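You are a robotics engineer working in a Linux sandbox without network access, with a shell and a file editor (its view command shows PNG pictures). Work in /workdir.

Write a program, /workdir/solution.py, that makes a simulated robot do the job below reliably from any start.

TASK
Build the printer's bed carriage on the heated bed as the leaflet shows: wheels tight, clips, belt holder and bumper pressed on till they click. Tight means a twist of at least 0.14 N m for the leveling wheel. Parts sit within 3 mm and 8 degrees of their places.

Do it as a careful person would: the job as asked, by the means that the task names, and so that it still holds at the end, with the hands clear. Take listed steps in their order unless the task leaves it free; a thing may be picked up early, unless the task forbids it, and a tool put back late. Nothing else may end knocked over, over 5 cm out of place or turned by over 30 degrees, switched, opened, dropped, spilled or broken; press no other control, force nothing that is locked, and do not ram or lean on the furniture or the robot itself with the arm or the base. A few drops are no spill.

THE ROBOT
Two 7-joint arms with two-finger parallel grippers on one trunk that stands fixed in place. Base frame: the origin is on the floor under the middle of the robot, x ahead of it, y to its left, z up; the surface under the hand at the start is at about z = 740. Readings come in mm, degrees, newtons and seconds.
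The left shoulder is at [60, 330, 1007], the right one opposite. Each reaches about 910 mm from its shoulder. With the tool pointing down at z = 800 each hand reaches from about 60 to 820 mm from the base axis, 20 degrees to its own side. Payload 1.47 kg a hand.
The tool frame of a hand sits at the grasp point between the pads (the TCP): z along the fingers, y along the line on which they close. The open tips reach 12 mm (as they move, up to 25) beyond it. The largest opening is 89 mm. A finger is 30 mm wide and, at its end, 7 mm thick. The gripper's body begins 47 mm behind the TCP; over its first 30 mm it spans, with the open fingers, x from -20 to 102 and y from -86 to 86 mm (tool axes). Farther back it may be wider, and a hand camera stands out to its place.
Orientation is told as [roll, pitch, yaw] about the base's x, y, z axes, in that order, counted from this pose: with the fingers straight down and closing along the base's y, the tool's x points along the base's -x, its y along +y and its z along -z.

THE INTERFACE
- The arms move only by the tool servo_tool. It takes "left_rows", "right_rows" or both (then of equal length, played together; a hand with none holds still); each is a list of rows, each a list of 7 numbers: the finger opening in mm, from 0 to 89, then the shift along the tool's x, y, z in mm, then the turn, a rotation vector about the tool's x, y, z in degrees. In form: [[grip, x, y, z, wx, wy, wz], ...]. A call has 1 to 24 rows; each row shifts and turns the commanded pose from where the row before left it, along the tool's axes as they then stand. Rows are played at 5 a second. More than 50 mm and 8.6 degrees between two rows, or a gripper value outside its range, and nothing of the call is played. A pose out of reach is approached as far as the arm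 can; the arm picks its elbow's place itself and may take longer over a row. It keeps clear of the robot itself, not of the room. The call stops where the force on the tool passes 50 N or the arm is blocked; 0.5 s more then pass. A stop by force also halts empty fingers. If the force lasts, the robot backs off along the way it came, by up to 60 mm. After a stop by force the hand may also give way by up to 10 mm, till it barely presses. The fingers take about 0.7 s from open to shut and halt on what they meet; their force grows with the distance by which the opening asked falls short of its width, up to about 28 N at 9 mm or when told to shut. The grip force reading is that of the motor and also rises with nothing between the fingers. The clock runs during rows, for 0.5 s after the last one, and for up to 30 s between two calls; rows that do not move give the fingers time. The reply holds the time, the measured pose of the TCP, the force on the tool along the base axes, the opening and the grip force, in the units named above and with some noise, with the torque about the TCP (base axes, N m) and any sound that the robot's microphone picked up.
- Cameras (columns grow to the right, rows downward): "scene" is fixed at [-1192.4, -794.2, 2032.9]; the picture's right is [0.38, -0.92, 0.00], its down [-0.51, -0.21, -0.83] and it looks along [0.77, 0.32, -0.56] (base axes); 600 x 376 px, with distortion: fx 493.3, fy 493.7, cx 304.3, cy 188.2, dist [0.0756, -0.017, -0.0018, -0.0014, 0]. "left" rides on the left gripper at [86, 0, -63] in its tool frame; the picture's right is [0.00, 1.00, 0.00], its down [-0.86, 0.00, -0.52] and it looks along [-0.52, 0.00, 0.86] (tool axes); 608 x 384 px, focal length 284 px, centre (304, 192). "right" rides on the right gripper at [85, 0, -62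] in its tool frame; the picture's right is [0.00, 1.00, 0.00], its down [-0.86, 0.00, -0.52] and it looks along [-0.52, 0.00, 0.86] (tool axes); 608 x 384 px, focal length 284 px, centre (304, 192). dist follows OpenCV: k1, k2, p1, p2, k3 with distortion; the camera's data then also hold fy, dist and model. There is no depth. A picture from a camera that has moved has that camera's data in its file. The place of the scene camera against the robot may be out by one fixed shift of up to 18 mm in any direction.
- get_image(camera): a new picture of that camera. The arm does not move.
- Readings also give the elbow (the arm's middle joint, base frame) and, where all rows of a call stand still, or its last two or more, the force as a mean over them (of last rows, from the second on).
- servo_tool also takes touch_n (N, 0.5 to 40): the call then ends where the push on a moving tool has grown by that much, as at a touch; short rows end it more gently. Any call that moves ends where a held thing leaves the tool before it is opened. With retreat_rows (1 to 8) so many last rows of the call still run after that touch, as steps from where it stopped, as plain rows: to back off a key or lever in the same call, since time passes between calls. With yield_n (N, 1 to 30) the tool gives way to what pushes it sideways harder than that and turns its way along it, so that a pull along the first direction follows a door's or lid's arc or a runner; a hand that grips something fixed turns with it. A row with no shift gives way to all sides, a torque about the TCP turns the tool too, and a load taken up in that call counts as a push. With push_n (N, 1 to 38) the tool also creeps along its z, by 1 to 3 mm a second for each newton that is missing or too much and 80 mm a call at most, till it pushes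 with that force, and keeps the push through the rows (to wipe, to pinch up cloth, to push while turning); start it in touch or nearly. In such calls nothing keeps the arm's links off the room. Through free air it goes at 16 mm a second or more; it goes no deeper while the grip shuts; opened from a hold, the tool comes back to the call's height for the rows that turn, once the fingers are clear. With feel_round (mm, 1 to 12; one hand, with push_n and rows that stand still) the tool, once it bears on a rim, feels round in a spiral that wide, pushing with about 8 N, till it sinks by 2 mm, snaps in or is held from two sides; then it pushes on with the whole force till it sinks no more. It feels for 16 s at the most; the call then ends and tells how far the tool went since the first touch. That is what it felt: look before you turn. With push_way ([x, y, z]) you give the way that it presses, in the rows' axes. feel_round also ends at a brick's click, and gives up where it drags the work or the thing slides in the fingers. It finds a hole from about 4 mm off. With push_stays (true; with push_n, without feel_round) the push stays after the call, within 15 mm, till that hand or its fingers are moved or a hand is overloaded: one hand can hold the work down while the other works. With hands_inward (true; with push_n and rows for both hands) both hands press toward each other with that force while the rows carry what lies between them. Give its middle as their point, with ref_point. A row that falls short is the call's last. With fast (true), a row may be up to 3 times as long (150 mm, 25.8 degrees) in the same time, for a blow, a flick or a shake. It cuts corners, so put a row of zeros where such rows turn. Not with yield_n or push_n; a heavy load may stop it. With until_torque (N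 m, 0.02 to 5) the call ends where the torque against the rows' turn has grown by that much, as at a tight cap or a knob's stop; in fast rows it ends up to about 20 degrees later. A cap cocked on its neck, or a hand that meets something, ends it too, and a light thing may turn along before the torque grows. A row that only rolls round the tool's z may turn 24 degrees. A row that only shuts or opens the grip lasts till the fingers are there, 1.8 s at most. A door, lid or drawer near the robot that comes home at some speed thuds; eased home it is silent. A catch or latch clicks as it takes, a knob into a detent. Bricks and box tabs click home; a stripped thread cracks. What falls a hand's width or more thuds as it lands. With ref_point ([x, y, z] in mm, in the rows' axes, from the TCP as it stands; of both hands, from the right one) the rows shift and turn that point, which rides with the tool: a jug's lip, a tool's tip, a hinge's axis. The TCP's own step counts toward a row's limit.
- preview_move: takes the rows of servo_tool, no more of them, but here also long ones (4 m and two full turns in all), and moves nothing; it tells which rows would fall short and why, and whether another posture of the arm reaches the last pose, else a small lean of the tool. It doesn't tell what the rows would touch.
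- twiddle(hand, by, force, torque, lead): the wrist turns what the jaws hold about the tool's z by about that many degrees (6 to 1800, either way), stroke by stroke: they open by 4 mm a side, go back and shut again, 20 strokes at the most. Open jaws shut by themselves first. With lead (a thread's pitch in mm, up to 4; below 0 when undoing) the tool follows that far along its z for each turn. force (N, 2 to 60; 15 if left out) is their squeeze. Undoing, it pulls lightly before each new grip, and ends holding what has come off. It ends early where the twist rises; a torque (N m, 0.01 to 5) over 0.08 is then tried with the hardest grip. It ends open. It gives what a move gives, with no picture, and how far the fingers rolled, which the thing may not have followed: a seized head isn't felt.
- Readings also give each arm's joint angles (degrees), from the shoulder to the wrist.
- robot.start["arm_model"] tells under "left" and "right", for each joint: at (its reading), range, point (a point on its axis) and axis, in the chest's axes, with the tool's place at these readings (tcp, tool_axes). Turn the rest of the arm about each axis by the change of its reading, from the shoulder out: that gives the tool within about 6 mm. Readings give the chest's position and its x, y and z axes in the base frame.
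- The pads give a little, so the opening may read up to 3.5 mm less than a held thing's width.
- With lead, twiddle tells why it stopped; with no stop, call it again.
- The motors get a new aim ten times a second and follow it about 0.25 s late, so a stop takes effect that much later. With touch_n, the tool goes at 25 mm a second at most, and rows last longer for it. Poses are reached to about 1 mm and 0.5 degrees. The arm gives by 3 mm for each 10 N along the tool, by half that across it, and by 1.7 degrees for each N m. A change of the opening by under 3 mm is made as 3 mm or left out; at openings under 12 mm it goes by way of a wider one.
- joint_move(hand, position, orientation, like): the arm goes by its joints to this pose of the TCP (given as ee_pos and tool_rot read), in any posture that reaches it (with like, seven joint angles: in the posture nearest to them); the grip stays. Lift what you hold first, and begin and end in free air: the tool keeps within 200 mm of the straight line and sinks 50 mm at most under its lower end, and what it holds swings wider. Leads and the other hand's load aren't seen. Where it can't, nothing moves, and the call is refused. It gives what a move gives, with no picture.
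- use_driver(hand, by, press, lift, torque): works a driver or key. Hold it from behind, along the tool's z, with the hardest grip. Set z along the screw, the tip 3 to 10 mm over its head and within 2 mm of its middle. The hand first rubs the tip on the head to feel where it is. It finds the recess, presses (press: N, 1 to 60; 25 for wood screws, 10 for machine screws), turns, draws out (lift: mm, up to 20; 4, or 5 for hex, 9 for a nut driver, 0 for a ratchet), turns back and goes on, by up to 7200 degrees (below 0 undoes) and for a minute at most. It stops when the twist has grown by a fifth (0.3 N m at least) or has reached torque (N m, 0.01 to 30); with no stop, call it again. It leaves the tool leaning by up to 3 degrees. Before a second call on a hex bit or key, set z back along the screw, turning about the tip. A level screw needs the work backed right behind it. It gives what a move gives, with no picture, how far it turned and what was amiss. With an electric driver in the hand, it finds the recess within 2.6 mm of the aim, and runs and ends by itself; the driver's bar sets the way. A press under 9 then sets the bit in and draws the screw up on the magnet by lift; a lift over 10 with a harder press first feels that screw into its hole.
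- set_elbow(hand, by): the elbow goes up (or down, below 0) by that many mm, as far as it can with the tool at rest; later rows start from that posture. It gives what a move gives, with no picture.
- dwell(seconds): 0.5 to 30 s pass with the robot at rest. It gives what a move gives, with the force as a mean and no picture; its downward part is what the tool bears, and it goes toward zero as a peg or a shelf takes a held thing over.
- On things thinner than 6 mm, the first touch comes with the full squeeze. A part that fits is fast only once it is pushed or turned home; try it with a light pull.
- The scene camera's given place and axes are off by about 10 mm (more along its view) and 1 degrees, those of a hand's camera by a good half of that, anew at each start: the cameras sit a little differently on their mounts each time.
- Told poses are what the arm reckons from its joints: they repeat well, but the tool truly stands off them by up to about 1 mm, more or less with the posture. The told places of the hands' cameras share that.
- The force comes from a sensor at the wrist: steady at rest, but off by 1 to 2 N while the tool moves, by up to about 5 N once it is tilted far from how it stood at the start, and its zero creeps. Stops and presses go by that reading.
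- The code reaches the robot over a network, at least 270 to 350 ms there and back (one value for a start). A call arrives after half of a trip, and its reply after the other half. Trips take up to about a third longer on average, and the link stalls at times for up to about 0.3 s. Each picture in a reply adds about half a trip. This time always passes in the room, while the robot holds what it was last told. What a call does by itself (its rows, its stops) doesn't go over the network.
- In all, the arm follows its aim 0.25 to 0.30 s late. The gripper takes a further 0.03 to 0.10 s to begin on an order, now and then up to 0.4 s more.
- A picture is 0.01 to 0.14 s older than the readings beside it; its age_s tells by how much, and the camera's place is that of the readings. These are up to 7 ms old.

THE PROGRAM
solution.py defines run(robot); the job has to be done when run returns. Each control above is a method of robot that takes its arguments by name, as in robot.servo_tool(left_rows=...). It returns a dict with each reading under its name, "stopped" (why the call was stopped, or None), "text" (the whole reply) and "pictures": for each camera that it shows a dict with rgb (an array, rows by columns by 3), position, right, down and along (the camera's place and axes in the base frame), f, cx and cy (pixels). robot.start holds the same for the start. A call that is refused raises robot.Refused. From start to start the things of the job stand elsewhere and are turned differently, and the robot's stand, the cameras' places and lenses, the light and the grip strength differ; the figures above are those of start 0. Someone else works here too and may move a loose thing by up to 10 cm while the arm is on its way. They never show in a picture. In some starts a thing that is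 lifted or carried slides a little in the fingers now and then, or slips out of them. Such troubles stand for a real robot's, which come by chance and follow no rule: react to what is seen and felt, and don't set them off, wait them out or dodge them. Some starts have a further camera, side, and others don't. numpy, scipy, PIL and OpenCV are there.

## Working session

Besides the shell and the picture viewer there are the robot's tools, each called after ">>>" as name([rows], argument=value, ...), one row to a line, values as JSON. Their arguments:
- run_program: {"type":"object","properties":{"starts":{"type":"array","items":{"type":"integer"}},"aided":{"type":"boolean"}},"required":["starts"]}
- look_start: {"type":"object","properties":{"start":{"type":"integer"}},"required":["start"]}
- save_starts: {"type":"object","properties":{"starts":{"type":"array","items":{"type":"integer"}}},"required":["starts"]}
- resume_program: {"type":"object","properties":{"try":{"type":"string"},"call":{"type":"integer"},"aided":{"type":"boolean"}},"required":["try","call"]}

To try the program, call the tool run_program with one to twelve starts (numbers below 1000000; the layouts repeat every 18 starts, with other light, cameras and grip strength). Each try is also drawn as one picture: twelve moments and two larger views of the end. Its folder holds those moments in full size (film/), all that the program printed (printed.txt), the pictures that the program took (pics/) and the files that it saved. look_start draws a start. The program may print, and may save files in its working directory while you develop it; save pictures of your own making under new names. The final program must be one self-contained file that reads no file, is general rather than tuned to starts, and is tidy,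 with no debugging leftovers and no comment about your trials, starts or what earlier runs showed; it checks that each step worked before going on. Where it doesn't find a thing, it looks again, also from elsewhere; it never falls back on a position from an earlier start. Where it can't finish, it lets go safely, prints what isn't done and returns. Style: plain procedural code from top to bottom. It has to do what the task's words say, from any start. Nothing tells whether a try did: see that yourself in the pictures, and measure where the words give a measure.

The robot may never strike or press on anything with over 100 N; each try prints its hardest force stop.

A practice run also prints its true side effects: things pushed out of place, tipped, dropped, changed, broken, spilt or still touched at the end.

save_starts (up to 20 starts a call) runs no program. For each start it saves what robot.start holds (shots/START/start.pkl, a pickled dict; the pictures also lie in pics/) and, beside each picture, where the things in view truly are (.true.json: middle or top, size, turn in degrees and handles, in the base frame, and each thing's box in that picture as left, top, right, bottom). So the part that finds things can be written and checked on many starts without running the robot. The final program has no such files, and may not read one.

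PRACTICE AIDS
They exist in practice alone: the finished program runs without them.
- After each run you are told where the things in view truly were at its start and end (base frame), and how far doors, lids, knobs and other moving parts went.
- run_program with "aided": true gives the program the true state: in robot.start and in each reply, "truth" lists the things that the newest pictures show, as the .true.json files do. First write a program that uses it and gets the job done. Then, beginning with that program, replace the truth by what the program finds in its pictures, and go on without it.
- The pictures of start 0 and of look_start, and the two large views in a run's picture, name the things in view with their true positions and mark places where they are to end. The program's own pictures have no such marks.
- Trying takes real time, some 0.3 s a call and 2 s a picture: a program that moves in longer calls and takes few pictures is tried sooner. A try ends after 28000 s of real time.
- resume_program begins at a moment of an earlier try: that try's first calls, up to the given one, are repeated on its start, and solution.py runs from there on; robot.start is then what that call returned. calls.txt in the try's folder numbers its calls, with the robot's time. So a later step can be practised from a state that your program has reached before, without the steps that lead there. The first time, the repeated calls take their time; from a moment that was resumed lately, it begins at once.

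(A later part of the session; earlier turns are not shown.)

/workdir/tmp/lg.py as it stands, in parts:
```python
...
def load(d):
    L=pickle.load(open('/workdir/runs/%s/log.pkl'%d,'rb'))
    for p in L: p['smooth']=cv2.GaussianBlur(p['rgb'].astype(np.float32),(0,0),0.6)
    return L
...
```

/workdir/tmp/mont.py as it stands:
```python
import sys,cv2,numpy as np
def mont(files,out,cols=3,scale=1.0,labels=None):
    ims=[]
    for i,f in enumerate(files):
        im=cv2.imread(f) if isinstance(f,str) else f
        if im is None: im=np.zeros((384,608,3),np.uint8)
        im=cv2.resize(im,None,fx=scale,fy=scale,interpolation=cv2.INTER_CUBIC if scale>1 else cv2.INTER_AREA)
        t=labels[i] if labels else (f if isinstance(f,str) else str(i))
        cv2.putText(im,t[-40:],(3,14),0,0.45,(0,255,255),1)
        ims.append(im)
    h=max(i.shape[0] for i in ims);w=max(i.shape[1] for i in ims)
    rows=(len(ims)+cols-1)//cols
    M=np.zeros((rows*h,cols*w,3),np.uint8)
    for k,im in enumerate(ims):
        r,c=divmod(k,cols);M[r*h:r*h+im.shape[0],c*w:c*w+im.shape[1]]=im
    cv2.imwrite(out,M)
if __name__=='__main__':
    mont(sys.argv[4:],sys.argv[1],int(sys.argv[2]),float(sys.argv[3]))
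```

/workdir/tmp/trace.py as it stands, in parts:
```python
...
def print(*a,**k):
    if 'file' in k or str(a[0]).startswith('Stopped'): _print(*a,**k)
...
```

```bash
cd /workdir; cat src/a_geom.py src/b_model.py src/c_shapes.py src/d_fit.py src/g_find.py
```

```text
"""Build the printer's bed carriage as the leaflet shows.

Lengths are in mm and angles in degrees. A pose is a 4 x 4 matrix. Every thing
has a model of convex bodies, which is fitted to the edges in the pictures of
the hand cameras.
"""
import contextlib
import functools
import itertools

import cv2
import numpy as np
from scipy.ndimage import maximum_filter1d
from scipy.optimize import least_squares
from scipy.spatial import ConvexHull
from scipy.spatial.transform import Rotation

HANDS = ("left", "right")
TABLE = 740.0
UP = np.array([0.0, 0.0, 1.0])


# ---------------------------------------------------------------- poses

def pose(shift=(0, 0, 0), turn=(0, 0, 0)):
    matrix = np.eye(4)
    matrix[:3, :3] = Rotation.from_rotvec(np.radians(turn)).as_matrix()
    matrix[:3, 3] = shift
    return matrix


def level(x, y, z, yaw=0.0):
    return pose((x, y, z), (0, 0, yaw))


def shifted(matrix, shift):
    return pose(shift) @ matrix


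def raised(matrix, height):
    return shifted(matrix, (0, 0, height))


def inverse(matrix):
    return np.linalg.inv(matrix)


def carry(matrix, points):
    return np.asarray(points, float) @ matrix[:3, :3].T + matrix[:3, 3]


def turn_of(matrix):
    return Rotation.from_matrix(matrix[:3, :3]).as_rotvec(degrees=True)


def turn_between(one, other):
    """The smallest turn that takes one direction to the other."""
    axis = np.cross(one, other)
    angle = np.degrees(np.arctan2(length(axis), np.dot(one, other)))
    return angle * (axis / length(axis) if length(axis) > 1e-9 else heading(0))


def bearing_of(vector):
    return float(np.degrees(np.arctan2(vector[1], vector[0])))


def heading(angle):
    return np.array([np.cos(np.radians(angle)), np.sin(np.radians(angle)), 0.0])


def wrap(angle, period=360.0):
    return (angle + period / 2) % period - period / 2


def length(vector):
    return float(np.linalg.norm(vector))


def flat_gap(one, other):
    return length(one[:2, 3] - other[:2, 3])


def nudged(matrix, change, axes):
    """The pose shifted, and turned about its own origin, along the given axes."""
    result = pose(turn=axes @ change[3:]) @ matrix
    result[:3, 3] = matrix[:3, 3] + axes @ change[:3]
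    return result


# ---------------------------------------------------------------- models

def body(points):
    """A convex body: corners, face planes, and edges with their two face normals."""
    points = np.asarray(points, float)
    hull = ConvexHull(points)
    normals = hull.equations[:, :3]
    edges = []
    for face, corners in enumerate(hull.simplices):
        for k, other in enumerate(hull.neighbors[face]):
            if other > face and normals[face] @ normals[other] < 0.9999:
                edges.append([*points[np.delete(corners, k)], normals[face], normals[other]])
    return {"points": points[hull.vertices], "edges": np.array(edges),
            "planes": np.unique(hull.equations.round(5), axis=0)}


def box(xs, ys, zs):
    return body(list(itertools.product(xs, ys, zs)))


def circle(x, y, z, radius, sides=24):
    return np.array([(x, y, z) + radius * heading(360 * k / sides) for k in range(sides)])


def lathe(x, y, profile, place=np.eye(4), sides=24):
    rings = [circle(x, y, z, radius, sides) for z, radius in profile]
    return body(carry(place, np.vstack(rings)))


def line_mark(corners, normal=UP):
    """A closed line on a face, such as the rim of a hole."""
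    corners = np.asarray(corners, float)
    ends = np.roll(corners, 1, axis=0)
    return np.array([[a, b, normal, normal] for a, b in zip(corners, ends)])


def model(bodies, marks=(), step=1.2):
    """Bodies and marks, with sample points along all their edges."""
    rows = []
    for a, b, one, other in np.vstack([each["edges"] for each in bodies] + list(marks)):
        span = length(b - a)
        count = max(1, round(span / step))
        sharp = one @ other < 0.8 or one @ other > 0.9999
        for k in range(count):
            rows.append([*(a + (b - a) * (k + 0.5) / count), *((b - a) / span), *one, *other, sharp])
    rows = np.array(rows)
    return {"bodies": bodies, "points": np.vstack([each["points"] for each in bodies]),
            "at": rows[:, :3], "way": rows[:, 3:6], "one": rows[:, 6:9], "other": rows[:, 9:12],
            "sharp": rows[:, 12] > 0}


SIDES = (-1, 1)
CORNERS = [(85, 85), (85, -85), (-85, -85), (-85, 85)]
SEATS = [(34.3, 42), (0, -42), (-34.3, 42)]
BED_TOP = 749.0
SCREW_HEIGHT = 28.0
REST_HEIGHT = 24.0
ON_ITS_SIDE = pose((0, 0, 7.5), (0, 90, 0))


def both_sides(xs, ys, zs):
    return [box(xs, side * np.array(ys), zs) for side in SIDES]


def spacer_model(height):
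    return model([lathe(0, 0, [(0, 8), (height, 8)])],
                 [line_mark(circle(0, 0, height, 2.4, 12)), line_mark(circle(0, 0, 0, 2.4, 12), -UP)])


def seat_bodies(x, y):
    bodies = [box((x - 15.7, x + 15.7), (y - 11.3, y + 11.3), (4, 9.5))]
    for along, across in itertools.product(SIDES, SIDES):
        bodies.append(box((x + along * 8.6, x + along * 15.7), (y + across * 11, y + across * 15), (4, 9.5)))
    return bodies


JIG_BLOCKS = [each for side in SIDES for xs, ys in itertools.permutations([(110.7, 124), (57.8, 102)])
              for each in both_sides(side * np.array(xs), ys, (-4, 2))]
SHAPES = {
    "cover": model([box((-9, 9), (-20, 8.5), (0, 3)), box((1, 21), (-45, -20), (0, 16))],
                   [line_mark(circle(0, 0, 3, 2.5, 12))], 1.5),
    "short spacer": spacer_model(15),
    "tall spacer": spacer_model(18),
    "wheel": model([lathe(0, 0, [(0, 18.8), (14, 18.8)], sides=40)],
                   [line_mark(circle(0, 0, 14, 2.0, 12))], 1.5),
    "bearing": model([lathe(0, 0, [(-12, 7.5), (12, 7.5)], ON_ITS_SIDE)],
                     [line_mark(carry(ON_ITS_SIDE, circle(0, 0, 12 * end, 5.8, 16)), end * heading(0))
                      for end in SIDES]),
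    "clip": model([box((-8, 8), (-15, 15), (18.5, 22))] + both_sides((-8, 8), (12, 15), (0, 18.5))),
    "bumper": model([lathe(0, 0, [(0, 8), (16, 8), (18, 6)])]),
    "holder": model([box((-9, 9), (-15, 15), (0, 10))] + both_sides((-9, 9), (1.3, 11), (10, 20))),
    "plate": model(
        [box(side * np.array([74, 96]), (-97, 97), (0, 4)) for side in SIDES]
        + both_sides((-74, 74), (27, 57), (0, 4)) + [box((-12.5, 12.5), (-27, 27), (0, 4))]
        + [each for seat in SEATS for each in seat_bodies(*seat)]
        + [lathe(0, 8 * side, [(4, 2), (9, 2)], sides=12) for side in SIDES]
        + [lathe(-85, 0, [(4, 2.5), (11.5, 2.5)], sides=12)],
        [line_mark(circle(x, y, 4, 2.75, 12)) for x, y in CORNERS], 2.0),
    "bed": model(
        [box((-124, 124), (-124, 124), (-9, -4)), box((-109.7, 109.7), (-109.7, 109.7), (-4, 0)),
         box((90.2, 102), (44.2, 61.8), (0, 7))] + JIG_BLOCKS
        + [lathe(x, y, [(0, 2), (SCREW_HEIGHT - 0.3, 2)], sides=12) for x, y in CORNERS], (), 3.0),
    "rest": model([box(side * np.array([45, 66]), (-77, 77), (0, REST_HEIGHT)) for side in SIDES], (), 10.0),
    "rack": model([box((-22, 22), (-87, 87), (0, 8))], (), 10.0),
    "leaflet": model([box((0.65 * z - 15, 205), (-220, 220), (z - 15, z)) for z in range(15, 285, 15)], (), 200.0),
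}
# ---------------------------------------------------------------- fitting models to pictures

def project(picture, points):
    """Columns and rows of points that are given in the base frame."""
    local = carry(inverse(picture["camera"]), points)
    return picture["centre"] + picture["f"] * local[..., :2] / np.maximum(local[..., 2:], 1.0)


def onto_height(picture, pixels, z):
    """Where the rays through these pixels meet the level plane at z."""
    slopes = (np.asarray(pixels, float) - picture["centre"]) / picture["f"]
    rays = np.concatenate([slopes, np.ones_like(slopes[..., :1])], -1) @ picture["camera"][:3, :3].T
    eye = picture["camera"][:3, 3]
    return eye + rays * (z - eye[2]) / np.minimum(rays[..., 2:], -0.05)


def hidden(points, eye, bodies, margin):
    """Which points lie behind, or inside, bodies that are grown by the margin."""
    result = np.zeros(len(points), bool)
    for each in bodies:
        planes = each["planes"]
        outside = points @ planes[:, :3].T + planes[:, 3] - margin
        rate = (eye - points) @ planes[:, :3].T
        crossing = -outside / np.where(np.abs(rate) < 1e-9, 1e-9, rate)
        enter = np.where(rate <= -1e-9, crossing, 0).max(1)
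        leave = np.where(rate > -1e-9, crossing, 1).min(1)
        result |= enter < leave
    return result


def visible_edges(picture, shape, place):
    """Edge points of a model that the picture shows, and the edges' normals in it."""
    eye = picture["camera"][:3, 3]
    local_eye = carry(inverse(place), eye)
    sight = local_eye - shape["at"]
    one, other = (sight * shape["one"]).sum(1) > 0, (sight * shape["other"]).sum(1) > 0
    chosen = np.flatnonzero((one != other) | (shape["sharp"] & one & other))
    pixels = project(picture, carry(place, shape["at"][chosen]))
    limits = np.array(picture["rgb"].shape[1::-1]) - 5
    chosen = chosen[((pixels > 4) & (pixels < limits)).all(1)]
    chosen = chosen[~hidden(shape["at"][chosen], local_eye, shape["bodies"], -0.1)]
    for bodies, where in picture["blockers"]:
        back = inverse(where)
        chosen = chosen[~hidden(carry(back @ place, shape["at"][chosen]), carry(back, eye), bodies, 0.8)]
    points = shape["at"][chosen]
    along = (project(picture, carry(place, points + 0.1 * shape["way"][chosen]))
             - project(picture, carry(place, points)))
    along /= np.linalg.norm(along, axis=1, keepdims=True) + 1e-12
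    return points, along[:, ::-1] * [1, -1]


def edge_profiles(picture, pixels, normals, reach):
    """The colour gradient along each normal, every half pixel out to the reach."""
    steps = np.arange(-2 * reach - 1, 2 * reach + 2) / 2
    total = 0
    for aside in (-1, 0, 1):
        start = pixels + aside * normals[:, ::-1] * [1, -1]
        grid = (start[:, None] + steps[None, :, None] * normals[:, None]).astype(np.float32)
        total = total + cv2.remap(picture["smooth"], grid, None, cv2.INTER_CUBIC,
                                  borderMode=cv2.BORDER_REPLICATE)
    return np.linalg.norm(total[:, 2:] - total[:, :-2], axis=2) / 3


def nearest_edges(profiles, width):
    """Offset in pixels and strength of the likeliest edge in each profile."""
    offsets = (np.arange(profiles.shape[1]) - profiles.shape[1] // 2) / 2
    peaks = np.zeros_like(profiles)
    inner = profiles[:, 1:-1]
    peaks[:, 1:-1] = inner * (inner >= profiles[:, :-2]) * (inner > profiles[:, 2:])
    strength = peaks ** 2 / (peaks ** 2 + 10.0 ** 2)
    best = (strength * np.exp(-0.5 * (offsets / width) ** 2)).argmax(1).clip(1, len(offsets) - 2)
    rows = np.arange(len(profiles))
    low, middle, high = (profiles[rows, best + k] for k in (-1, 0, 1))
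    fine = (0.5 * (low - high) / np.minimum(low - 2 * middle + high, -1e-6)).clip(-0.5, 0.5)
    return offsets[best] + fine / 2, strength[rows, best]


def edge_rates(picture, points, normals, place, axes):
    """Pixels along the normals for each mm of shift and each degree of turn."""
    world = carry(place, points)
    pixels = project(picture, world)
    moves = [np.broadcast_to(axis, world.shape) for axis in axes.T]
    moves += [np.radians(np.cross(axis, world - place[:3, 3])) for axis in axes.T]
    rates = [((project(picture, world + 0.01 * move) - pixels) * normals).sum(1) * 100 for move in moves]
    return pixels, np.stack(rates, 1)


def search(picture, shape, place, spread, axes):
    """Of all poses within the spread, the one whose edges the picture bears out best."""
    points, normals = visible_edges(picture, shape, place)
    if len(points) < 12:
        return place
    thin = slice(None, None, 1 + len(points) // 500)
    points, normals = points[thin], normals[thin]
    pixels, rates = edge_rates(picture, points, normals, place, axes)
    _, sizes, ways = np.linalg.svd(rates * spread / np.sqrt(len(points)), full_matrices=False)
    pitch = 0.7
    while np.prod(2 * np.floor(2.2 * sizes / pitch) + 1) > 12000:
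        pitch *= 1.15
    counts = np.floor(2.2 * sizes / pitch)
    grid = np.array(list(itertools.product(*[np.arange(-n, n + 1) * pitch / max(size, 1e-9)
                                             for n, size in zip(counts, sizes)])))
    changes = grid @ ways * spread
    moves = (changes @ rates.T).astype(np.float32)
    reach = int(min(np.abs(moves).max(), 70)) + 2
    profiles = edge_profiles(picture, pixels, normals, reach)
    profiles = cv2.dilate(profiles, np.ones((1, 2 * int(pitch) + 1)))
    profiles = profiles / (profiles + 15.0)
    columns = (2 * (moves + reach) + 0.5).astype(np.int32).clip(0, 4 * reach)
    scores = profiles[np.arange(len(points)), columns].mean(1) - 0.004 * (grid ** 2).sum(1)
    return nudged(place, changes[scores.argmax()], axes)


def edge_terms(picture, shape, place, axes, width):
    """Offsets to the edges in the picture, their weights, and their rates of change."""
    points, normals = visible_edges(picture, shape, place)
    if len(points) < 6:
        return np.zeros(0), np.zeros(0), np.zeros((0, 6))
    pixels, rates = edge_rates(picture, points, normals, place, axes)
    offsets, strength = nearest_edges(edge_profiles(picture, pixels, normals, int(2 * width) + 2), width)
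    return offsets, strength / (1 + (offsets / (0.6 * width)) ** 2) ** 2, rates


def fit(pictures, shape, guess, spread, axes=np.eye(3), start=None):
    """The pose near the guess that fits the pictures, and the share of edges found.

    The spread tells how far the guess may be off: three shifts and three turns.
    """
    spread = np.maximum(np.array(spread, float), 1e-3)
    place = search(pictures[-1], shape, guess, spread, axes) if start is None else start
    share = 0.0
    for width in (2.5, 2.0, 1.5, 1.2, 1.0, 1.0):
        terms = [edge_terms(picture, shape, place, axes, width) for picture in pictures]
        offsets, weights, rates = (np.concatenate(column) for column in zip(*terms))
        if len(offsets) < 12:
            return place, 0.0
        so_far = np.concatenate([(place[:3, 3] - guess[:3, 3]) @ axes, turn_of(place @ inverse(guess)) @ axes])
        normal = rates.T @ (rates * weights[:, None]) + np.diag(spread ** -2)
        place = nudged(place, np.linalg.solve(normal, rates.T @ (weights * offsets) - so_far / spread ** 2), axes)
        share = float((weights > 0.15).mean())
    return place, share




# ---------------------------------------------------------------- finding the large things

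VIEW_STEP = 2.5
VIEW_GRID = np.stack(np.meshgrid(np.arange(150, 1150, VIEW_STEP), np.arange(-800, 800, VIEW_STEP), [0.0],
                                 indexing="ij"), -1)[:, :, 0]


def ramp(values, start, end):
    return np.clip((values - start) / (end - start), 0, 1)


def log_colours(picture):
    """Red over green, green over blue, and green, all as logarithms."""
    red, green, blue = np.log(picture["smooth"] + 6).transpose(2, 0, 1)
    return np.stack([red - green, green - blue, green], -1)


def wood_colour(picture):
    colours = log_colours(picture).reshape(-1, 3)
    return np.median(colours[(colours > (0.03, 0.2, 4.2)).all(1)], 0)


def large_colour(picture, name):
    """How well each pixel has the colour of a large thing, judged against the table's wood."""
    red, yellow, light = (log_colours(picture) - wood_colour(picture)).transpose(2, 0, 1)
    return {"green": ramp(red, -0.3, -0.45) * ramp(yellow, -0.2, -0.05) * ramp(light, -1.8, -1.4),
            "blue": ramp(red, -0.3, -0.45) * ramp(yellow, -0.5, -0.7) * ramp(light, -2.2, -1.8),
            "white": ramp(yellow, -0.15, -0.22) * ramp(light, -0.25, 0),
            "beech": ramp(red - 0.55 * yellow, 0.02, 0.06) * ramp(red, 0.3, 0.2) * ramp(light, -1, -0.7)}[name]


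def paint(mask, outlines, value):
    for outline in outlines:
        cv2.fillConvexPoly(mask, cv2.convexHull(np.round(8 * outline.clip(-4000, 4000)).astype(np.int32)),
                           value, shift=3)
    return mask


def outlines_in(picture, bodies, place):
    return [project(picture, carry(place, each["points"])) for each in bodies]


def open_pixels(picture):
    """A mask of the pixels that the fingers leave free."""
    return paint(np.ones(picture["rgb"].shape[:2], np.float32), outlines_in(picture, *picture["blockers"][0]), 0)


def top_view(pictures, colour, z):
    """How much of this colour the pictures show on the level plane at z."""
    total = count = 0
    for picture in pictures:
        pixels, free = project(picture, VIEW_GRID + z * UP).astype(np.float32), open_pixels(picture)
        total = total + cv2.remap(large_colour(picture, colour) * free, pixels, None, cv2.INTER_LINEAR)
        count = count + cv2.remap(free, pixels, None, cv2.INTER_LINEAR)
    return total / np.maximum(count, 1)


def stencil(bodies, yaw):
    outlines = [carry(level(0, 0, 0, yaw), each["points"])[:, 1::-1] / VIEW_STEP + 105 for each in bodies]
    mask = paint(np.zeros((211, 211), np.float32), outlines, 1)
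    return mask / mask.sum()


def locate(view, coloured, around, yaws, z):
    """The pose at which the coloured bodies stand out most from their surroundings, and by how much."""
    best = (-1.0, None)
    for yaw in yaws:
        scores = cv2.filter2D(view, -1, stencil(coloured, yaw) - stencil(around, yaw), borderType=cv2.BORDER_CONSTANT)
        if scores.max() > best[0]:
            best = (scores.max(), level(*VIEW_GRID.reshape(-1, 3)[scores.argmax(), :2], z, yaw))
    return best


def patch(x0, x1, y0, y1):
    return box((x0, x1), (y0, y1), (0, 1))


def find_bed(pictures):
    return locate(top_view(pictures, "green", BED_TOP + 2), JIG_BLOCKS, [patch(-100, 100, -100, 100)],
                  range(-30, 31, 3), BED_TOP)


def find_leaflet(pictures):
    around = [patch(-30, 0, -210, 210), patch(0, 30, -240, -210), patch(0, 30, 210, 240)]
    return locate(top_view(pictures, "white", TABLE), [patch(0, 30, -210, 210)], around, range(-40, 41, 2), TABLE)


def find_rack(pictures, bed):
    view = top_view(pictures, "beech", TABLE + 8) * (np.linalg.norm((VIEW_GRID - bed[:3, 3])[..., :2], axis=2) < 520)
    return locate(view.astype(np.float32), [patch(-20, 20, -85, 85)], [patch(-35, 35, -100, 100)],
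                  range(-90, 90, 6), TABLE)


def find_plate(pictures, z):
    seats = [patch(x - 16, x + 16, y - 12, y + 12) for x, y in SEATS]
    return locate(top_view(pictures, "blue", z + 8), seats, [patch(-90, 90, -90, 90)], range(-180, 180, 5), z)
```

```bash
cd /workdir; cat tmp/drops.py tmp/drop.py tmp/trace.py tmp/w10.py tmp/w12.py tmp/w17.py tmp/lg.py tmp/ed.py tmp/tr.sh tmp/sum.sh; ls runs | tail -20
```

```text
import sys,re,glob
for d in sorted(glob.glob('/workdir/runs/%s_start*'%sys.argv[1])):
    blocks=re.split(r'\n(?= *\d+ +\d+ == )',open(d+'/trace.txt').read())
    for b in blocks:
        if 'DROP' not in b and 'left the tool' not in b and 'GAVE' not in b: continue
        L=b.split('\n');h=L[0].split();ev=[]
        for l in L:
            m=re.search(r'DROP [a-z ]+\[(.*?)\]',l)
            if m: ev.append('D(%s)'%','.join('%.0f'%float(x) for x in m[1].split()[:2]))
            m=re.search(r'(?:stray|exam) [a-z ]+ ([\d.]+) \[(.*?)\] (\d) (a?)',l)
            if m: ev.append('%s%s(%s)r%s'%('X' if ' exam ' in l else 'S',m[1][1:],','.join('%.0f'%float(x) for x in m[2].split()),m[3]+m[4]))
            m=re.search(r'RECOVER .*Snag: (.*)',l)
            if m and m[1] not in('dropped','still not seen'): ev.append({'no hand':'NH','no room':'NR','a finge':'FM'}.get(m[1][:7]) or ('NW' if 'not where' in m[1] else 'NS' if 'to be seen' in m[1] else 'NI' if 'not go in' in m[1] else 'NC' if 'click' in m[1] else m[1][-10:].replace(' ','_')))
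            if 'left the tool' in l and 'DROP' not in l: ev.append('slip')
            if 'RESCUE' in l: ev.append('RESC')
            if 'plate at' in l: ev.append('P'+('+' if 'TRUE' in l else '-'))
        print(d[-7:].strip('_'),h[0],' '.join(h[3:5])[:12],'FAIL' if 'GAVE UP' in b else 'ok',' '.join(ev)[:200])


# ---- development: let parts fall over the bed
RNG=np.random.default_rng();DONE=set();_seat=seat
def tighten(w): pass
def seat(base,offset):
    H=cell['held'];h=H['hand'];k=H['kind'];key=(k,tuple(np.round(offset[:2,3])))
    if key not in DONE and RNG.random()<{'cover':.6,'wheel':.4,'tall spacer':.4,'clip':.6,'bearing':.5,'plate':.3}.get(k,.9):
        DONE.add(key);goal=raised(base['place']@offset@inverse(H['grasp']),ENTRIES[k][0]+12)
        P=route(h,goal);ok=[i for i,p in enumerate(P) if i>2 and (flat_gap(p,goal)>25 or i==len(P)-1)]
        i=RNG.choice(ok);j=max(0,i-8)
        if j: play(h,P[:j])
        Q=P[j:i+2];st=[inverse(a)@b for a,b in zip([cell['aim'][h],*Q],Q)]
        rows=[[float(v) for v in (0 if n+j<i-1 else H['width']+15,*s[:3,3],*turn_of(s))] for n,s in enumerate(st)]
        order('servo_tool',**{h+'_rows':rows});cell['aim'][h]=tool(h);tr('DROP',k,tool(h)[:3,3]-only('bed')['place'][:3,3]);set_grip(h,0)
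        raise Snag('dropped')
    DONE.add(key)
    return _seat(base,offset)
_install=install
def install(k,b,o):
    cell['looks']=0
    try: _install(k,b,o)
    except Snag as e:
        tr('GAVE UP',e)
        if k in('cover','plate') or 'spacer' in k: raise
        for t in things_that_are('loose',k):
            if t['doubtful'] or t['examined']: forget(t)
        new_thing(k,level(1200,800,740),'gone')
_look=look_for
def look_for(k,s):
    cell['looks']+=not things_that_are('loose',k) or bool(cell['lost'])
    if cell['looks']>3: cell['lost']=[];raise Snag('still not seen')
    _look(k,s)


# ---- development tracing (not part of the final program)
import pickle,time,traceback
np.set_printoptions(precision=1,suppress=True,linewidth=200)
LOG=[];TR=open('trace.txt','w');NCALL=[0]
def tr(*a):
    print('%4d %4.0f'%(NCALL[0],cell['reply']['clock']),*a,file=TR,flush=True)
def extra(r):
    return ' '.join(l[:170] for l in r['text'].split('\n') if not l.startswith(('left_','right_','chest','clock','head','left joints','right joints','stops so far')))
def near_truth(at):
    T=[t for t in (cell.get('truth') or []) if 'centre' in t]
    if not T: return ''
    t=min(T,key=lambda t:length(np.array(t['centre'])-at));return 'TRUE %s %s y%s t%s'%(t['name'][-7:],np.array(t['centre'])-at,t.get('yaw'),t.get('tilt'))
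class Spy:
    def __init__(s,r): s.r=r;s.start=r.start;s.Refused=r.Refused
    def __getattr__(s,k):
        def call(**kw):
            NCALL[0]+=1
            r=getattr(s.r,k)(**kw)
            if k=='get_image': cell['truth']=r.get('truth');return r
            h=kw.get('hand') or ('left' if 'left_rows' in kw else 'right');e=extra(r);cell['reply']=r
            if e.strip() and (k!='joint_move' or r['stopped']): tr('   >',h[0],tool(h)[:3,3],'F',force_on(h),'w',r[h+'_width'],{a:b for a,b in kw.items() if 'rows' not in a},e.replace('the commanded pose','cp').replace('the force on the tool changed by as much as was asked','touch')[:150])
            return r
        return call
def wrapf(name,before=None,after=None):
    f=globals()[name]
    def g(*a,**k):
        if before: before(*a,**k)
        r=f(*a,**k)
        if after: after(r,*a,**k)
        return r
    globals()[name]=g
def keep(p,h):
    LOG.append({k:v for k,v in p.items() if k!='smooth'}|{'blockers':list(p['blockers']),'truth':cell.get('truth'),'call':NCALL[0],'held':cell['held'] and {k:v for k,v in cell['held'].items() if k!='shape'},'things':[{k:v for k,v in t.items() if k!='shape'} for t in cell['things']]})
wrapf('take_picture',after=keep)
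wrapf('install',before=lambda k,b,o:(tr('==',k,o[:2,3]),STATES.__setitem__(NCALL[0],pickle.dumps({a:b for a,b in cell.items() if a not in('robot','reply','things','truth')}|{'things':[{k:v for k,v in t.items() if k!='shape'} for t in cell['things']]}))))
STATES={}
wrapf('plan_next_move',after=lambda p,*a:tr('plan',p['hand'],'seat' if p['seating'] else 'RELAY' if p['opening']-p['width']>9 else 'RESCUE',p['start'][:3,3],p['goal'][:3,3],'lean %.0f/%.0f cost %.1f'%(lean_of(p['start']@p['grasp']),lean_of(p['goal']@p['grasp']),p['cost'])))
def _meas(r,p,t,s):
    tr('measure',t['kind'],None if r is None else (r[:3,3]-t['place'][:3,3],turn_of(r@inverse(t['place']))[2].round(1)),near_truth(middle_of(dict(t,place=t['place'] if r is None else r))))
wrapf('measure',after=_meas)
def true_in_hand(h):
    H=cell['held'];T=[t for t in (cell.get('truth') or []) if 'centre' in t and H['kind'] in t['name']]
    if not T: return None
    t=min(T,key=lambda t:length(np.array(t['centre'])-tool(h)[:3,3]));return carry(inverse(tool(h)),t['centre']),wrap(t['yaw']-tilt_and_side(tool(h))[1]),t.get('tilt')
def _pk(r,p):
    h=p['hand'];tr('held w',reading(h,'width'));take_picture(h);cell['t0']=true_in_hand(h)
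wrapf('pick',after=_pk)
def slid(h):
    a,b=cell.get('t0'),true_in_hand(h)
    if a and b: tr('SLID' if abs((b[0]-a[0])[2])>1.8 or length(b[0]-a[0])>3.5 else 'kept',cell['held']['kind'],b[0]-a[0],'yaw %.0f'%wrap(b[1]-a[1]),'tilt',a[2],b[2],'w',reading(h,'width'))
def _lg(h,place,state):
    if state=='loose': take_picture(h);slid(h)
wrapf('let_go',before=_lg)
wrapf('enter',before=lambda h,*a:slid(h),after=lambda r,h,g,*a:tr('enter',r,tool(h)[:3,3]-g[:3,3]))
wrapf('mean_twist',after=lambda r,h,p:tr('twist %.2f'%r,force_on(h)))
wrapf('turning_range',after=lambda r,w:tr('turn',r[0],'%.0f %.0f lean %.0f'%(r[2],r[3],lean_of(r[1]))))
wrapf('recover',before=lambda:tr('RECOVER',traceback.format_exc().strip().split('\n')[-1]))
wrapf('ease',before=lambda h,u:tr('ease',force_on(h)-u) if length(force_on(h)-u)>8 else 0)
wrapf('find_workplace',after=lambda r:tr('found',only('bed')['place'][:3,3],{k:missing(k) for k in COLOURS if missing(k)}))
_run=run
def run(robot):
    try: _run(Spy(robot))
    except BaseException:
        tr(traceback.format_exc());raise
    finally:
        tr('END');pickle.dump(LOG,open('log.pkl','wb'));pickle.dump(STATES,open('states.pkl','wb'))
def _st(r,k,p,sp,s):
    m=lambda P:middle_of({'shape':SHAPES[k],'place':P})
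    tr('stray' if len(sp)>1 else 'exam',k,'%.2f'%r[0][0],m(r[0][1])-only('bed')['place'][:3,3],rest_of(k,r[0][1]),'askew' if askew({'kind':k,'place':r[0][1]}) else 'flat',near_truth(m(r[0][1])))
wrapf('find_strays',after=_st)

_print=print
def print(*a,**k):
    if 'file' in k or str(a[0]).startswith('Stopped'): _print(*a,**k)
wrapf('search_plate',after=lambda r,s:tr('plate at',[(t['place'][:3,3],t['place'][2,:3]*57,near_truth(middle_of(t))) for t in things_that_are('loose','plate')]))
from lg import *
def restore(run,call):
    L=load(run);S=pickle.load(open('/workdir/runs/%s/states.pkl'%run,'rb'));k=max(c for c in S if c<=call);cell.update(pickle.loads(S[k]))
    p=[q for q in L if q['call']<=call][-1];cell['things']=[dict(t,shape=SHAPES[t['kind']]) for t in p['things']];cell['held']=None
    return L,p
if __name__=='__main__':
    L,p=restore('030_start5',376)
    for t in cell['things']:
        if 'spacer' in t['kind'] or t['kind'] in('bed','rest','rack','plate'): print(t['kind'],t['state'],t['place'][:3,3],t.get('doubtful'),t['quality'])
    ps=[q for q in L if 352<=q['call']<=376];print([q['call'] for q in ps])
    mont([q['rgb'][:,:,::-1].copy() for q in ps[:2]+ps[-2:]],'a.png',2,1.0,[str(q['call']) for q in ps[:2]+ps[-2:]])
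from dev import *
for k in COLOURS:
    w=1 if k=='clip' else 0
    for r in range(len(RESTS[k])):
        out=[]
        for r2 in range(len(RESTS[k])):
            s=''
            for g in range(len(GRIPS[k])):
                P,C=grasps(k,g,(r,r2),False);s+=' g%d:%d'%(g,len(P))+('(%.1f)'%C.min() if len(P) else '')
            out.append('->%d%s'%(r2,s))
        print(k,r,' | '.join(out))
from w10 import *
import time,multiprocessing as mp
cv2.setNumThreads(1)
CASES=[('030_start4',1555,'holder'),('030_start8',653,'clip'),('032_start11',None,'holder'),('032_start1',None,'holder'),('032_start6',None,'clip'),('032_start12',None,'holder')]
def one(c):
    run,call,kind=c
    if call is None: call=[int(l.split()[0]) for l in open('/workdir/runs/%s/trace.txt'%run) if ' stray '+kind in l][0]
    L,p=restore(run,call);ps=[q for q in L if q['call']<=call][-5:];cell['things']=[dict({'examined':False,'doubtful':False},**t) for t in cell['things'] if t['state']!='gone']
    b=only('bed')['place'];spots=carry(b,list(itertools.product(range(-72,73,48),range(-72,73,48),[0])));goal=only('plate')['place']@level(0,0,4)
    s,P=find_strays(kind,ps,spots,goal)[0];part=new_thing(kind,P,'loose',examined=True);t0=time.time();r=best_rescue(part,clearance_maps(part))
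    return run,kind,round(float(s),2),(middle_of(part)-b[:3,3]).round(),rest_of(kind,P),askew(part),round(r['cost'],1),r.get('width'),None if 'grasp' not in r else ((P@r['grasp'])[:3,3]-middle_of(part)).round(),round(time.time()-t0)
with mp.Pool(2) as pool:
    for r in pool.imap(one,CASES): print(*r,flush=True)
from dev import *
def load(d):
    L=pickle.load(open('/workdir/runs/%s/log.pkl'%d,'rb'))
    for p in L: p['smooth']=cv2.GaussianBlur(p['rgb'].astype(np.float32),(0,0),0.6)
    return L
def upright(im): return im[::-1,::-1]
if __name__=='__main__':
    L=load(sys.argv[1]);a,b=int(sys.argv[2]),int(sys.argv[3]);ims=[];lab=[]
    for p in L:
        if a<=p['call']<=b:
            H=p['held']
            if H and len(sys.argv)>4:
                q=dict(p,blockers=p['blockers'][:1]);ims.append(upright(overlay(q,SHAPES[H['kind']],p['tool']@H['grasp'],300,25)).copy());lab.append(str(p['call']))
            elif len(sys.argv)<=4: ims.append(p['rgb'][:,:,::-1].copy());lab.append(str(p['call']))
    mont(ims,'a.png',5 if len(sys.argv)>4 else 3,1.0,lab)
def sub(f,a,b,n=1):
    p='/workdir/src/'+f if not f.startswith('/') else f;s=open(p).read()
    assert s.count(a)>=1,('missing',f,a[:70])
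    assert n==0 or s.count(a)==n,('count',s.count(a),a[:70])
    open(p,'w').write(s.replace(a,b))
def redo(f,name,new):
    import re
    p='/workdir/src/'+f;s=open(p).read();m=re.search(r'^def %s\(.*?(?=^\S|\Z)'%name,s,re.S|re.M);assert m,name
    i=s.index('\n',m.start());j=re.search(r'\n\n\n\S|\Z',s[i:]).start()+i
    t=s[:m.start()]+new.strip('\n')+(s[j:] if j<len(s) else '\n') if new else s[:m.start()].rstrip('\n')+(s[j:] if j<len(s) else '\n')
    open(p,'w').write(t)
#!/bin/bash
# tr.sh RUN START a b [width]
grep -v twist /workdir/runs/$1_start$2/trace.txt | awk -v a=$3 -v b=$4 '$1>=a && $1<=b' | sed -e "s/stopped in row//; s/; cp now lies.*//; s/; cp is n.*//; s/np.float64//; s/array//; s/<run_path>.Snag: //; s/{'push_n': 6, 'feel_round': 4, 'push_way': \[[^]]*\]}/FEEL/; s/{'touch_n': \([0-9.]*\)}/T\1/; s/the \(left\|right\) tool went since the first touch/went/; s/(\(left\|right\) hand)://; s/  */ /g" | cut -c1-${5:-200}
#!/bin/bash
# sum.sh RUN : one line per start plus troubles
for d in /workdir/runs/$1_start*; do t=$d/trace.txt
echo "${d##*/} steps $(grep -c '== ' $t) snaps $(grep -c 'snap' $t) tight $(python3 - $t <<'P'
import sys,re
out=[];last=None
for l in open(sys.argv[1]):
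    if ' twist ' in l: last=l.split('twist ')[1].split()[0]
    if '== ' in l and last: out.append(last);last=None
print(' '.join(out))
P
) $(cat $d/printed.txt | head -3)"
grep -E "RECOVER|left the tool|stray|crack|thud|force on the tool pass|blocked|SLID" $t | cut -c1-${2:-170} | sed 's/<run_path>.Snag: //' | head -${3:-12}; done
031_start40
031_start41
031_start42
031_start43
031_start44
031_start50
031_start51
031_start52
032_start1
032_start10
032_start11
032_start12
032_start13
032_start6
033_start0
033_start13
033_start17
033_start3
033_start7
033_start9
```

```bash
cd /workdir; python3 tmp/drops.py 033 | cut -c1-220 | head -120
```

```text
start0 56 cover [85. ok D(26,28) S.89(-28,23,8)r0 X.82(-27,22,8)r0
start0 192 short spacer ok D(86,85) S.43(85,86,11)r0 X.39(85,86,10)r0 X.34(85,85,11)r0 X.12(-100,99,6)r1
start0 385 wheel [85. ok D(87,-34) S.58(81,-106,21)r1a X.56(82,-106,20)r1
start0 478 wheel [-85. ok D(-84,-84) S.41(-102,-80,19)r1 X.37(-105,-79,20)r1 X.36(-103,-78,20)r1 slip d_the_part S.33(-144,-63,10)r1a X.62(-158,-64,-3)r0
start0 716 bearing [ ok D(-39,-79) X.39(-143,-191,-1)r0
start0 769 bearing [-34 ok D(-73,-92) X.36(-85,-139,-1)r0 X.44(-170,-6,-2)r0
start0 852 clip [34.3 ok D(83,-121) X.55(122,-222,-1)r0 X.56(10,-274,-1)r0 X.69(101,-184,1)r1
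start0 984 clip [ ok D(5,-128) X.69(11,-180,1)r1
start0 1063 clip [-34.3 ok D(-33,43) S.38(-25,48,35)r0 X.28(-19,45,39)r2 X.31(-25,52,39)r1 NR NR FM S.40(-24,49,34)r0 X.29(-19,45,39)r2 X.34(-25,48,38)r0a X.75(-36,180,2)r1
start0 1444 bumper [-85. FAIL D(-99,7) X.52(-147,30,-1)r2 X.51(13,-276,-1)r1 X.59(4,-273,-1)r2 X.50(11,-273,-1)r1 X.58(11,-275,-1)r2 mper_go_in X.50(11,-272,-0)r1 X.61(11,-271,-1)r2 X.51(12,-282,-1)r1 X.61(10,-274,-1)r2 
start0 2699 holder [0. ok D(-30,347) X.72(-24,399,0)r1 X.52(-171,-90,2)r0
start13 65 cover [85. FAIL D(-32,245) S.12(-123,103,4)r0 X.10(-106,93,10)r0 X.10(55,109,9)r0 X.09(-94,-106,7)r0a X.11(-112,-102,1)r0a NS S.11(109,92,11)r0 X.14(92,105,8)r0 X.09(-93,-106,8)r0 X.13(-112,-107,3)r0a X.11(53,
start17 67 cover [85. FAIL D(-117,-35) S.16(76,122,10)r0 X.13(93,106,8)r0 X.13(92,106,8)r0 X.11(126,67,-0)r0 X.13(125,56,-2)r0 X.25(-166,-17,-1)r0 FM S.16(76,122,10)r0 X.16(92,106,8)r0 X.14(125,56,-2)r0 X.22(-165,-20,1)r
start3 54 cover [85. FAIL D(27,147) S.17(76,121,9)r0 X.12(93,110,9)r0 X.11(93,110,8)r0 X.07(92,67,8)r0 X.08(-92,-104,10)r0 NS S.15(76,122,10)r0 X.16(93,110,9)r0 X.08(-106,-104,8)r0 X.11(93,110,8)r0 X.15(93,106,8)r0 NS S.
start7 54 cover [85. FAIL D(-66,179) S.18(122,-75,10)r0 X.13(106,-93,8)r0a X.09(92,71,8)r0 X.08(-123,106,4)r0 X.08(105,-112,4)r0 NS S.22(121,-66,10)r0 X.11(133,-86,-2)r0a X.12(105,-93,8)r0 X.10(-105,105,7)r0 X.07(66,-109
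start9 103 tall spacer ok D(-108,-137) X.98(-127,-190,0)r0
start9 176 short spacer ok D(55,-52) S.63(36,-106,8)r0 X.64(36,-106,8)r0
start9 236 plate [0. ok slip on_its_way P+
start9 318 wheel [-85. ok D(-116,-420) X.53(-119,-458,-2)r0
start9 359 wheel [-85. ok slip on_its_way X.55(41,-359,-3)r0
start9 429 bearing [ ok D(6,-72) X.29(-5,-141,-2)r0
start9 552 clip [ ok D(-49,-123) S.68(-32,-128,6)r2a X.54(-31,-127,7)r2 X.71(-170,-154,5)r3 X.62(-174,-153,2)r1
start9 770 bumper [-85. ok D(-138,183) X.47(-171,232,-1)r1 X.51(-176,26,-1)r1 X.53(-178,26,-1)r2 X.49(-176,-152,-2)r1 X.55(-173,-154,-1)r2 mper_go_in X.46(-176,-242,-1)r1 X.57(-178,-154,-1)r2 X.48(-174,-242,-1)r1 X.59(-1
start9 1145 holder [0. ok D(-144,146) X.63(-175,187,2)r0
```

```bash
cd /workdir; cat tmp/dev.py; ls runs/033_start3 runs/033_start3/film | head -40; python3 - <<'E'
import pickle
for s in (3,7,13,17,0):
    L=pickle.load(open('runs/033_start%d/log.pkl'%s,'rb'))
    seen=[]
    for p in L:
        for t in (p['truth'] or []):
            if 'cover' in t['name']:
                key=(tuple(t.get('centre',())),t.get('yaw'),t.get('tilt'))
                if not seen or seen[-1][1]!=key: seen.append((p['call'],key,t.get('size')))
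    print(s,seen[:8])
E
```

```text
import glob,sys,pickle
exec(''.join(open(f).read() for f in sorted(glob.glob('/workdir/src/[a-y]_*.py'))))
from mont import mont
np.set_printoptions(precision=2,suppress=True,linewidth=170)
def conv(p):
    C=np.eye(4);C[:3,:3]=np.stack([p['right'],p['down'],p['along']],1);C[:3,3]=p['position']
    q=dict(p);q.update(camera=C,centre=np.array([303.5,191.5]),blockers=[],smooth=cv2.GaussianBlur(p['rgb'].astype(np.float32),(0,0),0.6))
    if 'tcp' in p:
        T=np.eye(4);T[:3,:3]=p['R'];T[:3,3]=p['tcp'];q['tool']=T
        w=p['w']/2;q['blockers']=[([box((-17,17),(s*(w-1),s*(w+14)),(-60,15 if w>40 else 26)) for s in (-1,1)],T)]
    return q
def overlay(p,shape,P,size=380,pad=6,c=None,r=None,dots=True):
    uv=project(p,carry(P,shape['points']));
    if c is None: c=(uv.min(0)+uv.max(0))/2;r=(uv.max(0)-uv.min(0)).max()/2+pad
    k=size/2/r;M=np.array([[-k,0,size/2+k*c[0]],[0,-k,size/2+k*c[1]]])
    im=cv2.warpAffine(p['rgb'][:,:,::-1],M,(size,size),flags=cv2.INTER_CUBIC);im=np.clip(255*(im/255.)**0.75,0,255).astype('u1')
    pts,n=visible_edges(p,shape,P)
    if dots:
      for u in project(p,carry(P,pts)):
        q=M@[*u,1];cv2.circle(im,(int(q[0]*8),int(q[1]*8)),7,(255,255,0),-1,cv2.LINE_AA,3)
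    return im
def report(pics,shape,P,minn=8):
    # least-squares offset of every flat face / radius from the edge residuals
    import collections
    rows=[];keys={}
    for p,PP in zip(pics,P if isinstance(P,list) else [P]*len(pics)):
        pts,nr=visible_edges(p,shape,PP)
        if len(pts)<5: continue
        px,rates=edge_rates(p,pts,nr,PP,PP[:3,:3]);off,st=nearest_edges(edge_profiles(p,px,nr,5),1.6)
        from scipy.spatial import cKDTree
        idx=cKDTree(shape['at']).query(pts)[1]
        for j,i in enumerate(idx):
            e={}
            for n in {tuple(shape['one'][i].round(3)),tuple(shape['other'][i].round(3))}:
                n=np.array(n);a=np.abs(n).argmax()
                k=('xyz'[a],round(pts[j][a],1)) if abs(n[a])>0.999 else ('r',)
                n=np.abs(n) if abs(n[a])>0.999 else n
                e[keys.setdefault(k,len(keys))]=rates[j,:3]@n
            rows.append((e,off[j],st[j]))
    A=np.zeros((len(rows),len(keys)))
    for i,(e,_,_) in enumerate(rows):
        for k,v in e.items(): A[i,k]=v
    b=np.array([r[1] for r in rows]);w0=np.array([r[2] for r in rows]);x=np.zeros(len(keys))
    for it in range(10):
        w=w0/(1+((b-A@x)/0.7)**2);x=np.linalg.solve(A.T@(A*w[:,None])+3*np.eye(len(x)),A.T@(w*b))
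    print('   ',' '.join('%s%s:%+.2f'%(k[0],k[1] if len(k)>1 else '',x[i]) for k,i in sorted(keys.items()) if (w*(A[:,i]!=0)).sum()>minn))
runs/033_start3:
calls.txt
film
film.png
log.pkl
pics
printed.txt
solution.py
states.pkl
trace.txt

runs/033_start3/film:
00_0s.png
01_44s.png
02_85s.png
03_127s.png
04_191s.png
05_286s.png
06_357s.png
07_502s.png
08_692s.png
09_861s.png
10_1009s.png
11_1155s.png
3 [(8, ((533.0, 405.0, 748.0), -12.0, 0), [54.0, 30.0, 16.0]), (65, ((533.0, 405.0, 748.0), -14.0, 0), [54.0, 30.0, 16.0]), (71, ((605.0, 317.0, 776.0), -48.0, 0), [54.0, 30.0, 16.0])]
7 [(8, ((257.0, 321.0, 748.0), -41.0, 0), [54.0, 30.0, 16.0]), (61, ((257.0, 320.0, 748.0), -41.0, 0), [54.0, 30.0, 16.0]), (67, ((300.0, 265.0, 748.0), -66.0, 180), [54.0, 30.0, 16.0])]
13 [(8, ((359.0, 342.0, 748.0), 89.0, 0), [54.0, 30.0, 16.0]), (83, ((366.0, 249.0, 748.0), 137.0, 180), [54.0, 30.0, 16.0])]
17 [(8, ((405.0, -105.0, 748.0), -150.0, 0), [54.0, 30.0, 16.0]), (81, ((420.0, -62.0, 748.0), -122.0, 180), [54.0, 30.0, 16.0]), (162, ((421.0, -63.0, 748.0), -122.0, 180), [54.0, 30.0, 16.0]), (230, ((421.0, -63.0, 748.0), -123.0, 180), [54.0, 30.0, 16.0])]
0 [(8, ((263.0, -34.0, 748.0), -152.0, 0), [54.0, 30.0, 16.0]), (67, ((263.0, -34.0, 748.0), -151.0, 0), [54.0, 30.0, 16.0]), (79, ((415.0, 22.0, 757.0), -114.0, 0), [54.0, 30.0, 16.0]), (116, ((414.0, 22.0, 757.0), -113.0, 0), [54.0, 30.0, 16.0]), (118, ((533.0, 67.0, 797.0), -90.0, 0), [54.0, 30.0, 16.0]), (126, ((532.0, 67.0, 757.0), -90.0, 0), [54.0, 30.0, 16.0]), (151, ((533.0, 68.0, 757.0), -90.0, 0), [54.0, 30.0, 16.0]), (385, ((533.0, 67.0, 757.0), -90.0, 0), [54.0, 30.0, 16.0])]
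```

```bash
cd /workdir; tmp/tr.sh 033 9 770 1145 150 | grep -v "ease\|kept\|> " | head -70; python3 - <<'E'
import pickle
for s in (0,9):
    L=pickle.load(open('runs/033_start%d/log.pkl'%s,'rb'))
    seen=[]
    for p in L:
        for t in (p['truth'] or []):
            if 'bumper' in t['name']:
                key=(tuple(t.get('centre',())),t.get('tilt'))
                if not seen or seen[-1][1]!=key: seen.append((p['call'],key))
    print(s,seen[:14],t.get('size'))
E
```

```text
 770 1581 == bumper [-85. 0.]
 770 1581 plan left seat [450.6 516.4 740. ] [556.5 149. 771.2] lean -0/0 cost 0.8
 774 1589 measure bumper (([-0.1, -0.2, 0. ]), (-0.0)) TRUE bumper [-0.5 -0.2 -0. ] y169.0 t0
 779 1597 held w 16.1
 782 1602 DROP bumper [-138.1 183.4 54.4]
 783 1603 RECOVER dropped
 795 1628 exam bumper 0.47 [-170.7 232.1 -0.8] 1 flat TRUE holder [-19.6 -40.7 1.8] y98.0 t0
 795 1628 plan left RELAY [479.2 383.2 748.2] [472.8 170.5 748. ] lean 5/5 cost 12.6
 797 1636 measure bumper (([ 0.2, -0.4, -0. ]), (-1.5)) TRUE bumper [-0.7 0.5 -0.2] y106.0 t90
 801 1643 held w 16.1
 818 1677 exam bumper 0.51 [-176.4 26.4 -0.6] 1 flat TRUE spacer [92.2 59. 9.6] y45.0 t0
 818 1677 plan left RELAY [472.6 170.6 748.4] [465. 175. 740.] lean 60/-30 cost 7.7
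 820 1686 measure bumper (([-0.5, 0.8, 0. ]), (0.1)) TRUE spacer [92.7 58.1 9.6] y45.0 t0
 825 1694 held w 16.1
 843 1731 exam bumper 0.53 [-177.9 25.8 -1.2] 2 flat TRUE spacer [93.7 59.6 10.2] y45.0 t0
 843 1731 plan left RELAY [463.3 174.4 756.8] [472.8 -9.5 748. ] lean 60/-30 cost 16.2
 845 1745 measure bumper (([-1.1, -0.1, 0. ]), (0.0)) TRUE spacer [94.8 59.7 10.2] y45.0 t0
 849 1752 held w 16.1
 872 1798 exam bumper 0.49 [-176.1 -151.5 -1.6] 1 flat TRUE bumper [-1.1 -0.2 0.6] y59.0 t90
 872 1798 plan right RELAY [457.4 1.8 747.4] [465. -5. 740.] lean 55/-35 cost 9.1
 876 1814 measure bumper (([-0.4, -1.5, -0. ]), (-0.7)) TRUE bumper [-0.7 1.4 0.6] y59.0 t90
 883 1824 held w 16.1
 900 1861 exam bumper 0.55 [-172.7 -154. -1.1] 2 flat TRUE bumper [-0.5 -0.6 1.1] y-13.0 t0
 900 1861 plan left RELAY [468.5 -5.4 756.9] [465. -86. 748.] lean -30/60 cost 15.9
 907 1888 measure bumper (([ 0.3, -1.4, -0. ]), (-0.0)) TRUE bumper [-0.8 0.8 1.1] y-13.0 t0
 912 1898 held w 16.1
 921 1915 RECOVER no hold lets the bumper go in
 936 1947 exam bumper 0.46 [-175.7 -241.8 -1.2] 1 flat TRUE bumper [-0.5 0.2 0.2] y0.0 t90
 936 1947 plan left RELAY [ 465.4 -102.2 747.8] [465. -5. 740.] lean 60/-30 cost 8.4
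 943 1969 measure bumper (([-0.3, -0.1, -0. ]), (0.9)) TRUE bumper [-0.1 0.2 0.2] y0.0 t90
 948 1978 held w 16.1
 970 2024 exam bumper 0.57 [-178.4 -154.3 -1.4] 2 flat TRUE bumper [-0.8 -0.4 1.4] y-1.0 t0
 970 2024 plan left RELAY [462.8 -5.6 756.6] [465. -86. 748.] lean -30/60 cost 15.9
 977 2049 measure bumper (([-0.2, -1.3, -0. ]), (-0.0)) TRUE bumper [-0.6 0.9 1.4] y-1.0 t0
 982 2057 held w 16.1
1004 2103 exam bumper 0.48 [-174.2 -242.1 -1.3] 1 flat TRUE bumper [-1. -0.5 0.3] y1.0 t90
1004 2103 plan left RELAY [ 467.2 -102.5 747.7] [465. -5. 740.] lean 60/-30 cost 8.4
1011 2126 measure bumper (([-0.5, 0.2, -0. ]), (-0.5)) TRUE bumper [-0.6 -0.8 0.3] y1.0 t90
1017 2136 held w 16.1
1042 2186 exam bumper 0.59 [-176.2 -149.9 -1.1] 2 flat TRUE bumper [-0. -0.7 1.1] y10.0 t0
1042 2186 plan left RELAY [465. -1.3 756.9] [465. -86. 748.] lean -30/60 cost 15.9
1049 2211 measure bumper (([ 0.1, -1.6, -0. ]), (-0.0)) TRUE bumper [-0.1 0.9 1.1] y10.0 t0
1054 2219 held w 16.1
1076 2265 exam bumper 0.50 [-177.4 -242.1 -1.3] 1 flat TRUE bumper [-0.8 -0.6 0.3] y0.0 t90
1076 2265 plan left RELAY [ 463.7 -102.4 747.7] [465. -5. 740.] lean 60/-30 cost 8.4
1083 2289 measure bumper (([-0.4, 0.3, -0. ]), (-0.2)) TRUE bumper [-0.5 -0.9 0.3] y0.0 t90
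1091 2301 held w 16.1
1100 2318 RECOVER no hold lets the bumper go in
1115 2351 exam bumper 0.54 [-175.4 -154.7 0.3] 0 flat TRUE bumper [-0.8 0. -0.3] y-1.0 t0
1115 2351 plan right seat [465.8 -6. 740.3] [556.5 149. 771.2] lean 0/0 cost 0.4
1117 2357 measure bumper (([0.4, 0.2, 0. ]), (0.0)) TRUE bumper [-1.3 -0.2 -0.3] y-1.0 t0
1122 2365 held w 16.1
1125 2370 measure plate (([ 1.3, 0.3, -0. ]), (-0.1)) TRUE e plate [-1.7 0.3 0.1] y-90.0 t0
1130 2379 enter True [-0. 0.2 1.1]
1134 2384 measure bumper (([-0. , 0.4, 1.4]), (0.0)) TRUE bumper [-1.7 0.1 -0.6] y12.0 t0
1145 2402 == holder [0. 0.]
1145 2402 plan left seat [451.3 339.9 740. ] [642.7 148.7 771.2] lean 0/-0 cost 1.4
0 [(8, ((264.0, 46.0, 749.0), 0)), (1458, ((292.0, 30.0, 749.0), 0)), (1484, ((292.0, 29.0, 749.0), 0)), (1491, ((451.0, -273.0, 753.0), 90)), (1496, ((452.0, -277.0, 748.0), 90)), (1513, ((453.0, -277.0, 748.0), 90)), (1519, ((450.0, -275.0, 753.0), 0)), (1524, ((444.0, -274.0, 749.0), 0)), (1543, ((451.0, -274.0, 753.0), 90)), (1550, ((451.0, -274.0, 748.0), 90)), (1572, ((450.0, -276.0, 754.0), 1)), (1577, ((451.0, -276.0, 749.0), 0)), (1595, ((451.0, -274.0, 753.0), 90)), (1604, ((451.0, -273.0, 748.0), 90))] [30.0, 18.0, 21.0]
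9 [(301, ((450.0, 516.0, 749.0), 0)), (780, ((450.0, 517.0, 749.0), 0)), (787, ((470.0, 381.0, 748.0), 90)), (807, ((464.0, 175.0, 748.0), 90)), (812, ((465.0, 175.0, 748.0), 90)), (837, ((463.0, 175.0, 749.0), 0)), (856, ((466.0, -5.0, 753.0), 90)), (866, ((464.0, -3.0, 748.0), 90)), (889, ((464.0, -5.0, 754.0), 1)), (894, ((468.0, -6.0, 749.0), 0)), (918, ((464.0, -94.0, 749.0), 90)), (930, ((465.0, -93.0, 748.0), 90)), (954, ((465.0, -5.0, 754.0), 0)), (964, ((462.0, -6.0, 749.0), 0))] [30.0, 16.0, 22.0]
```

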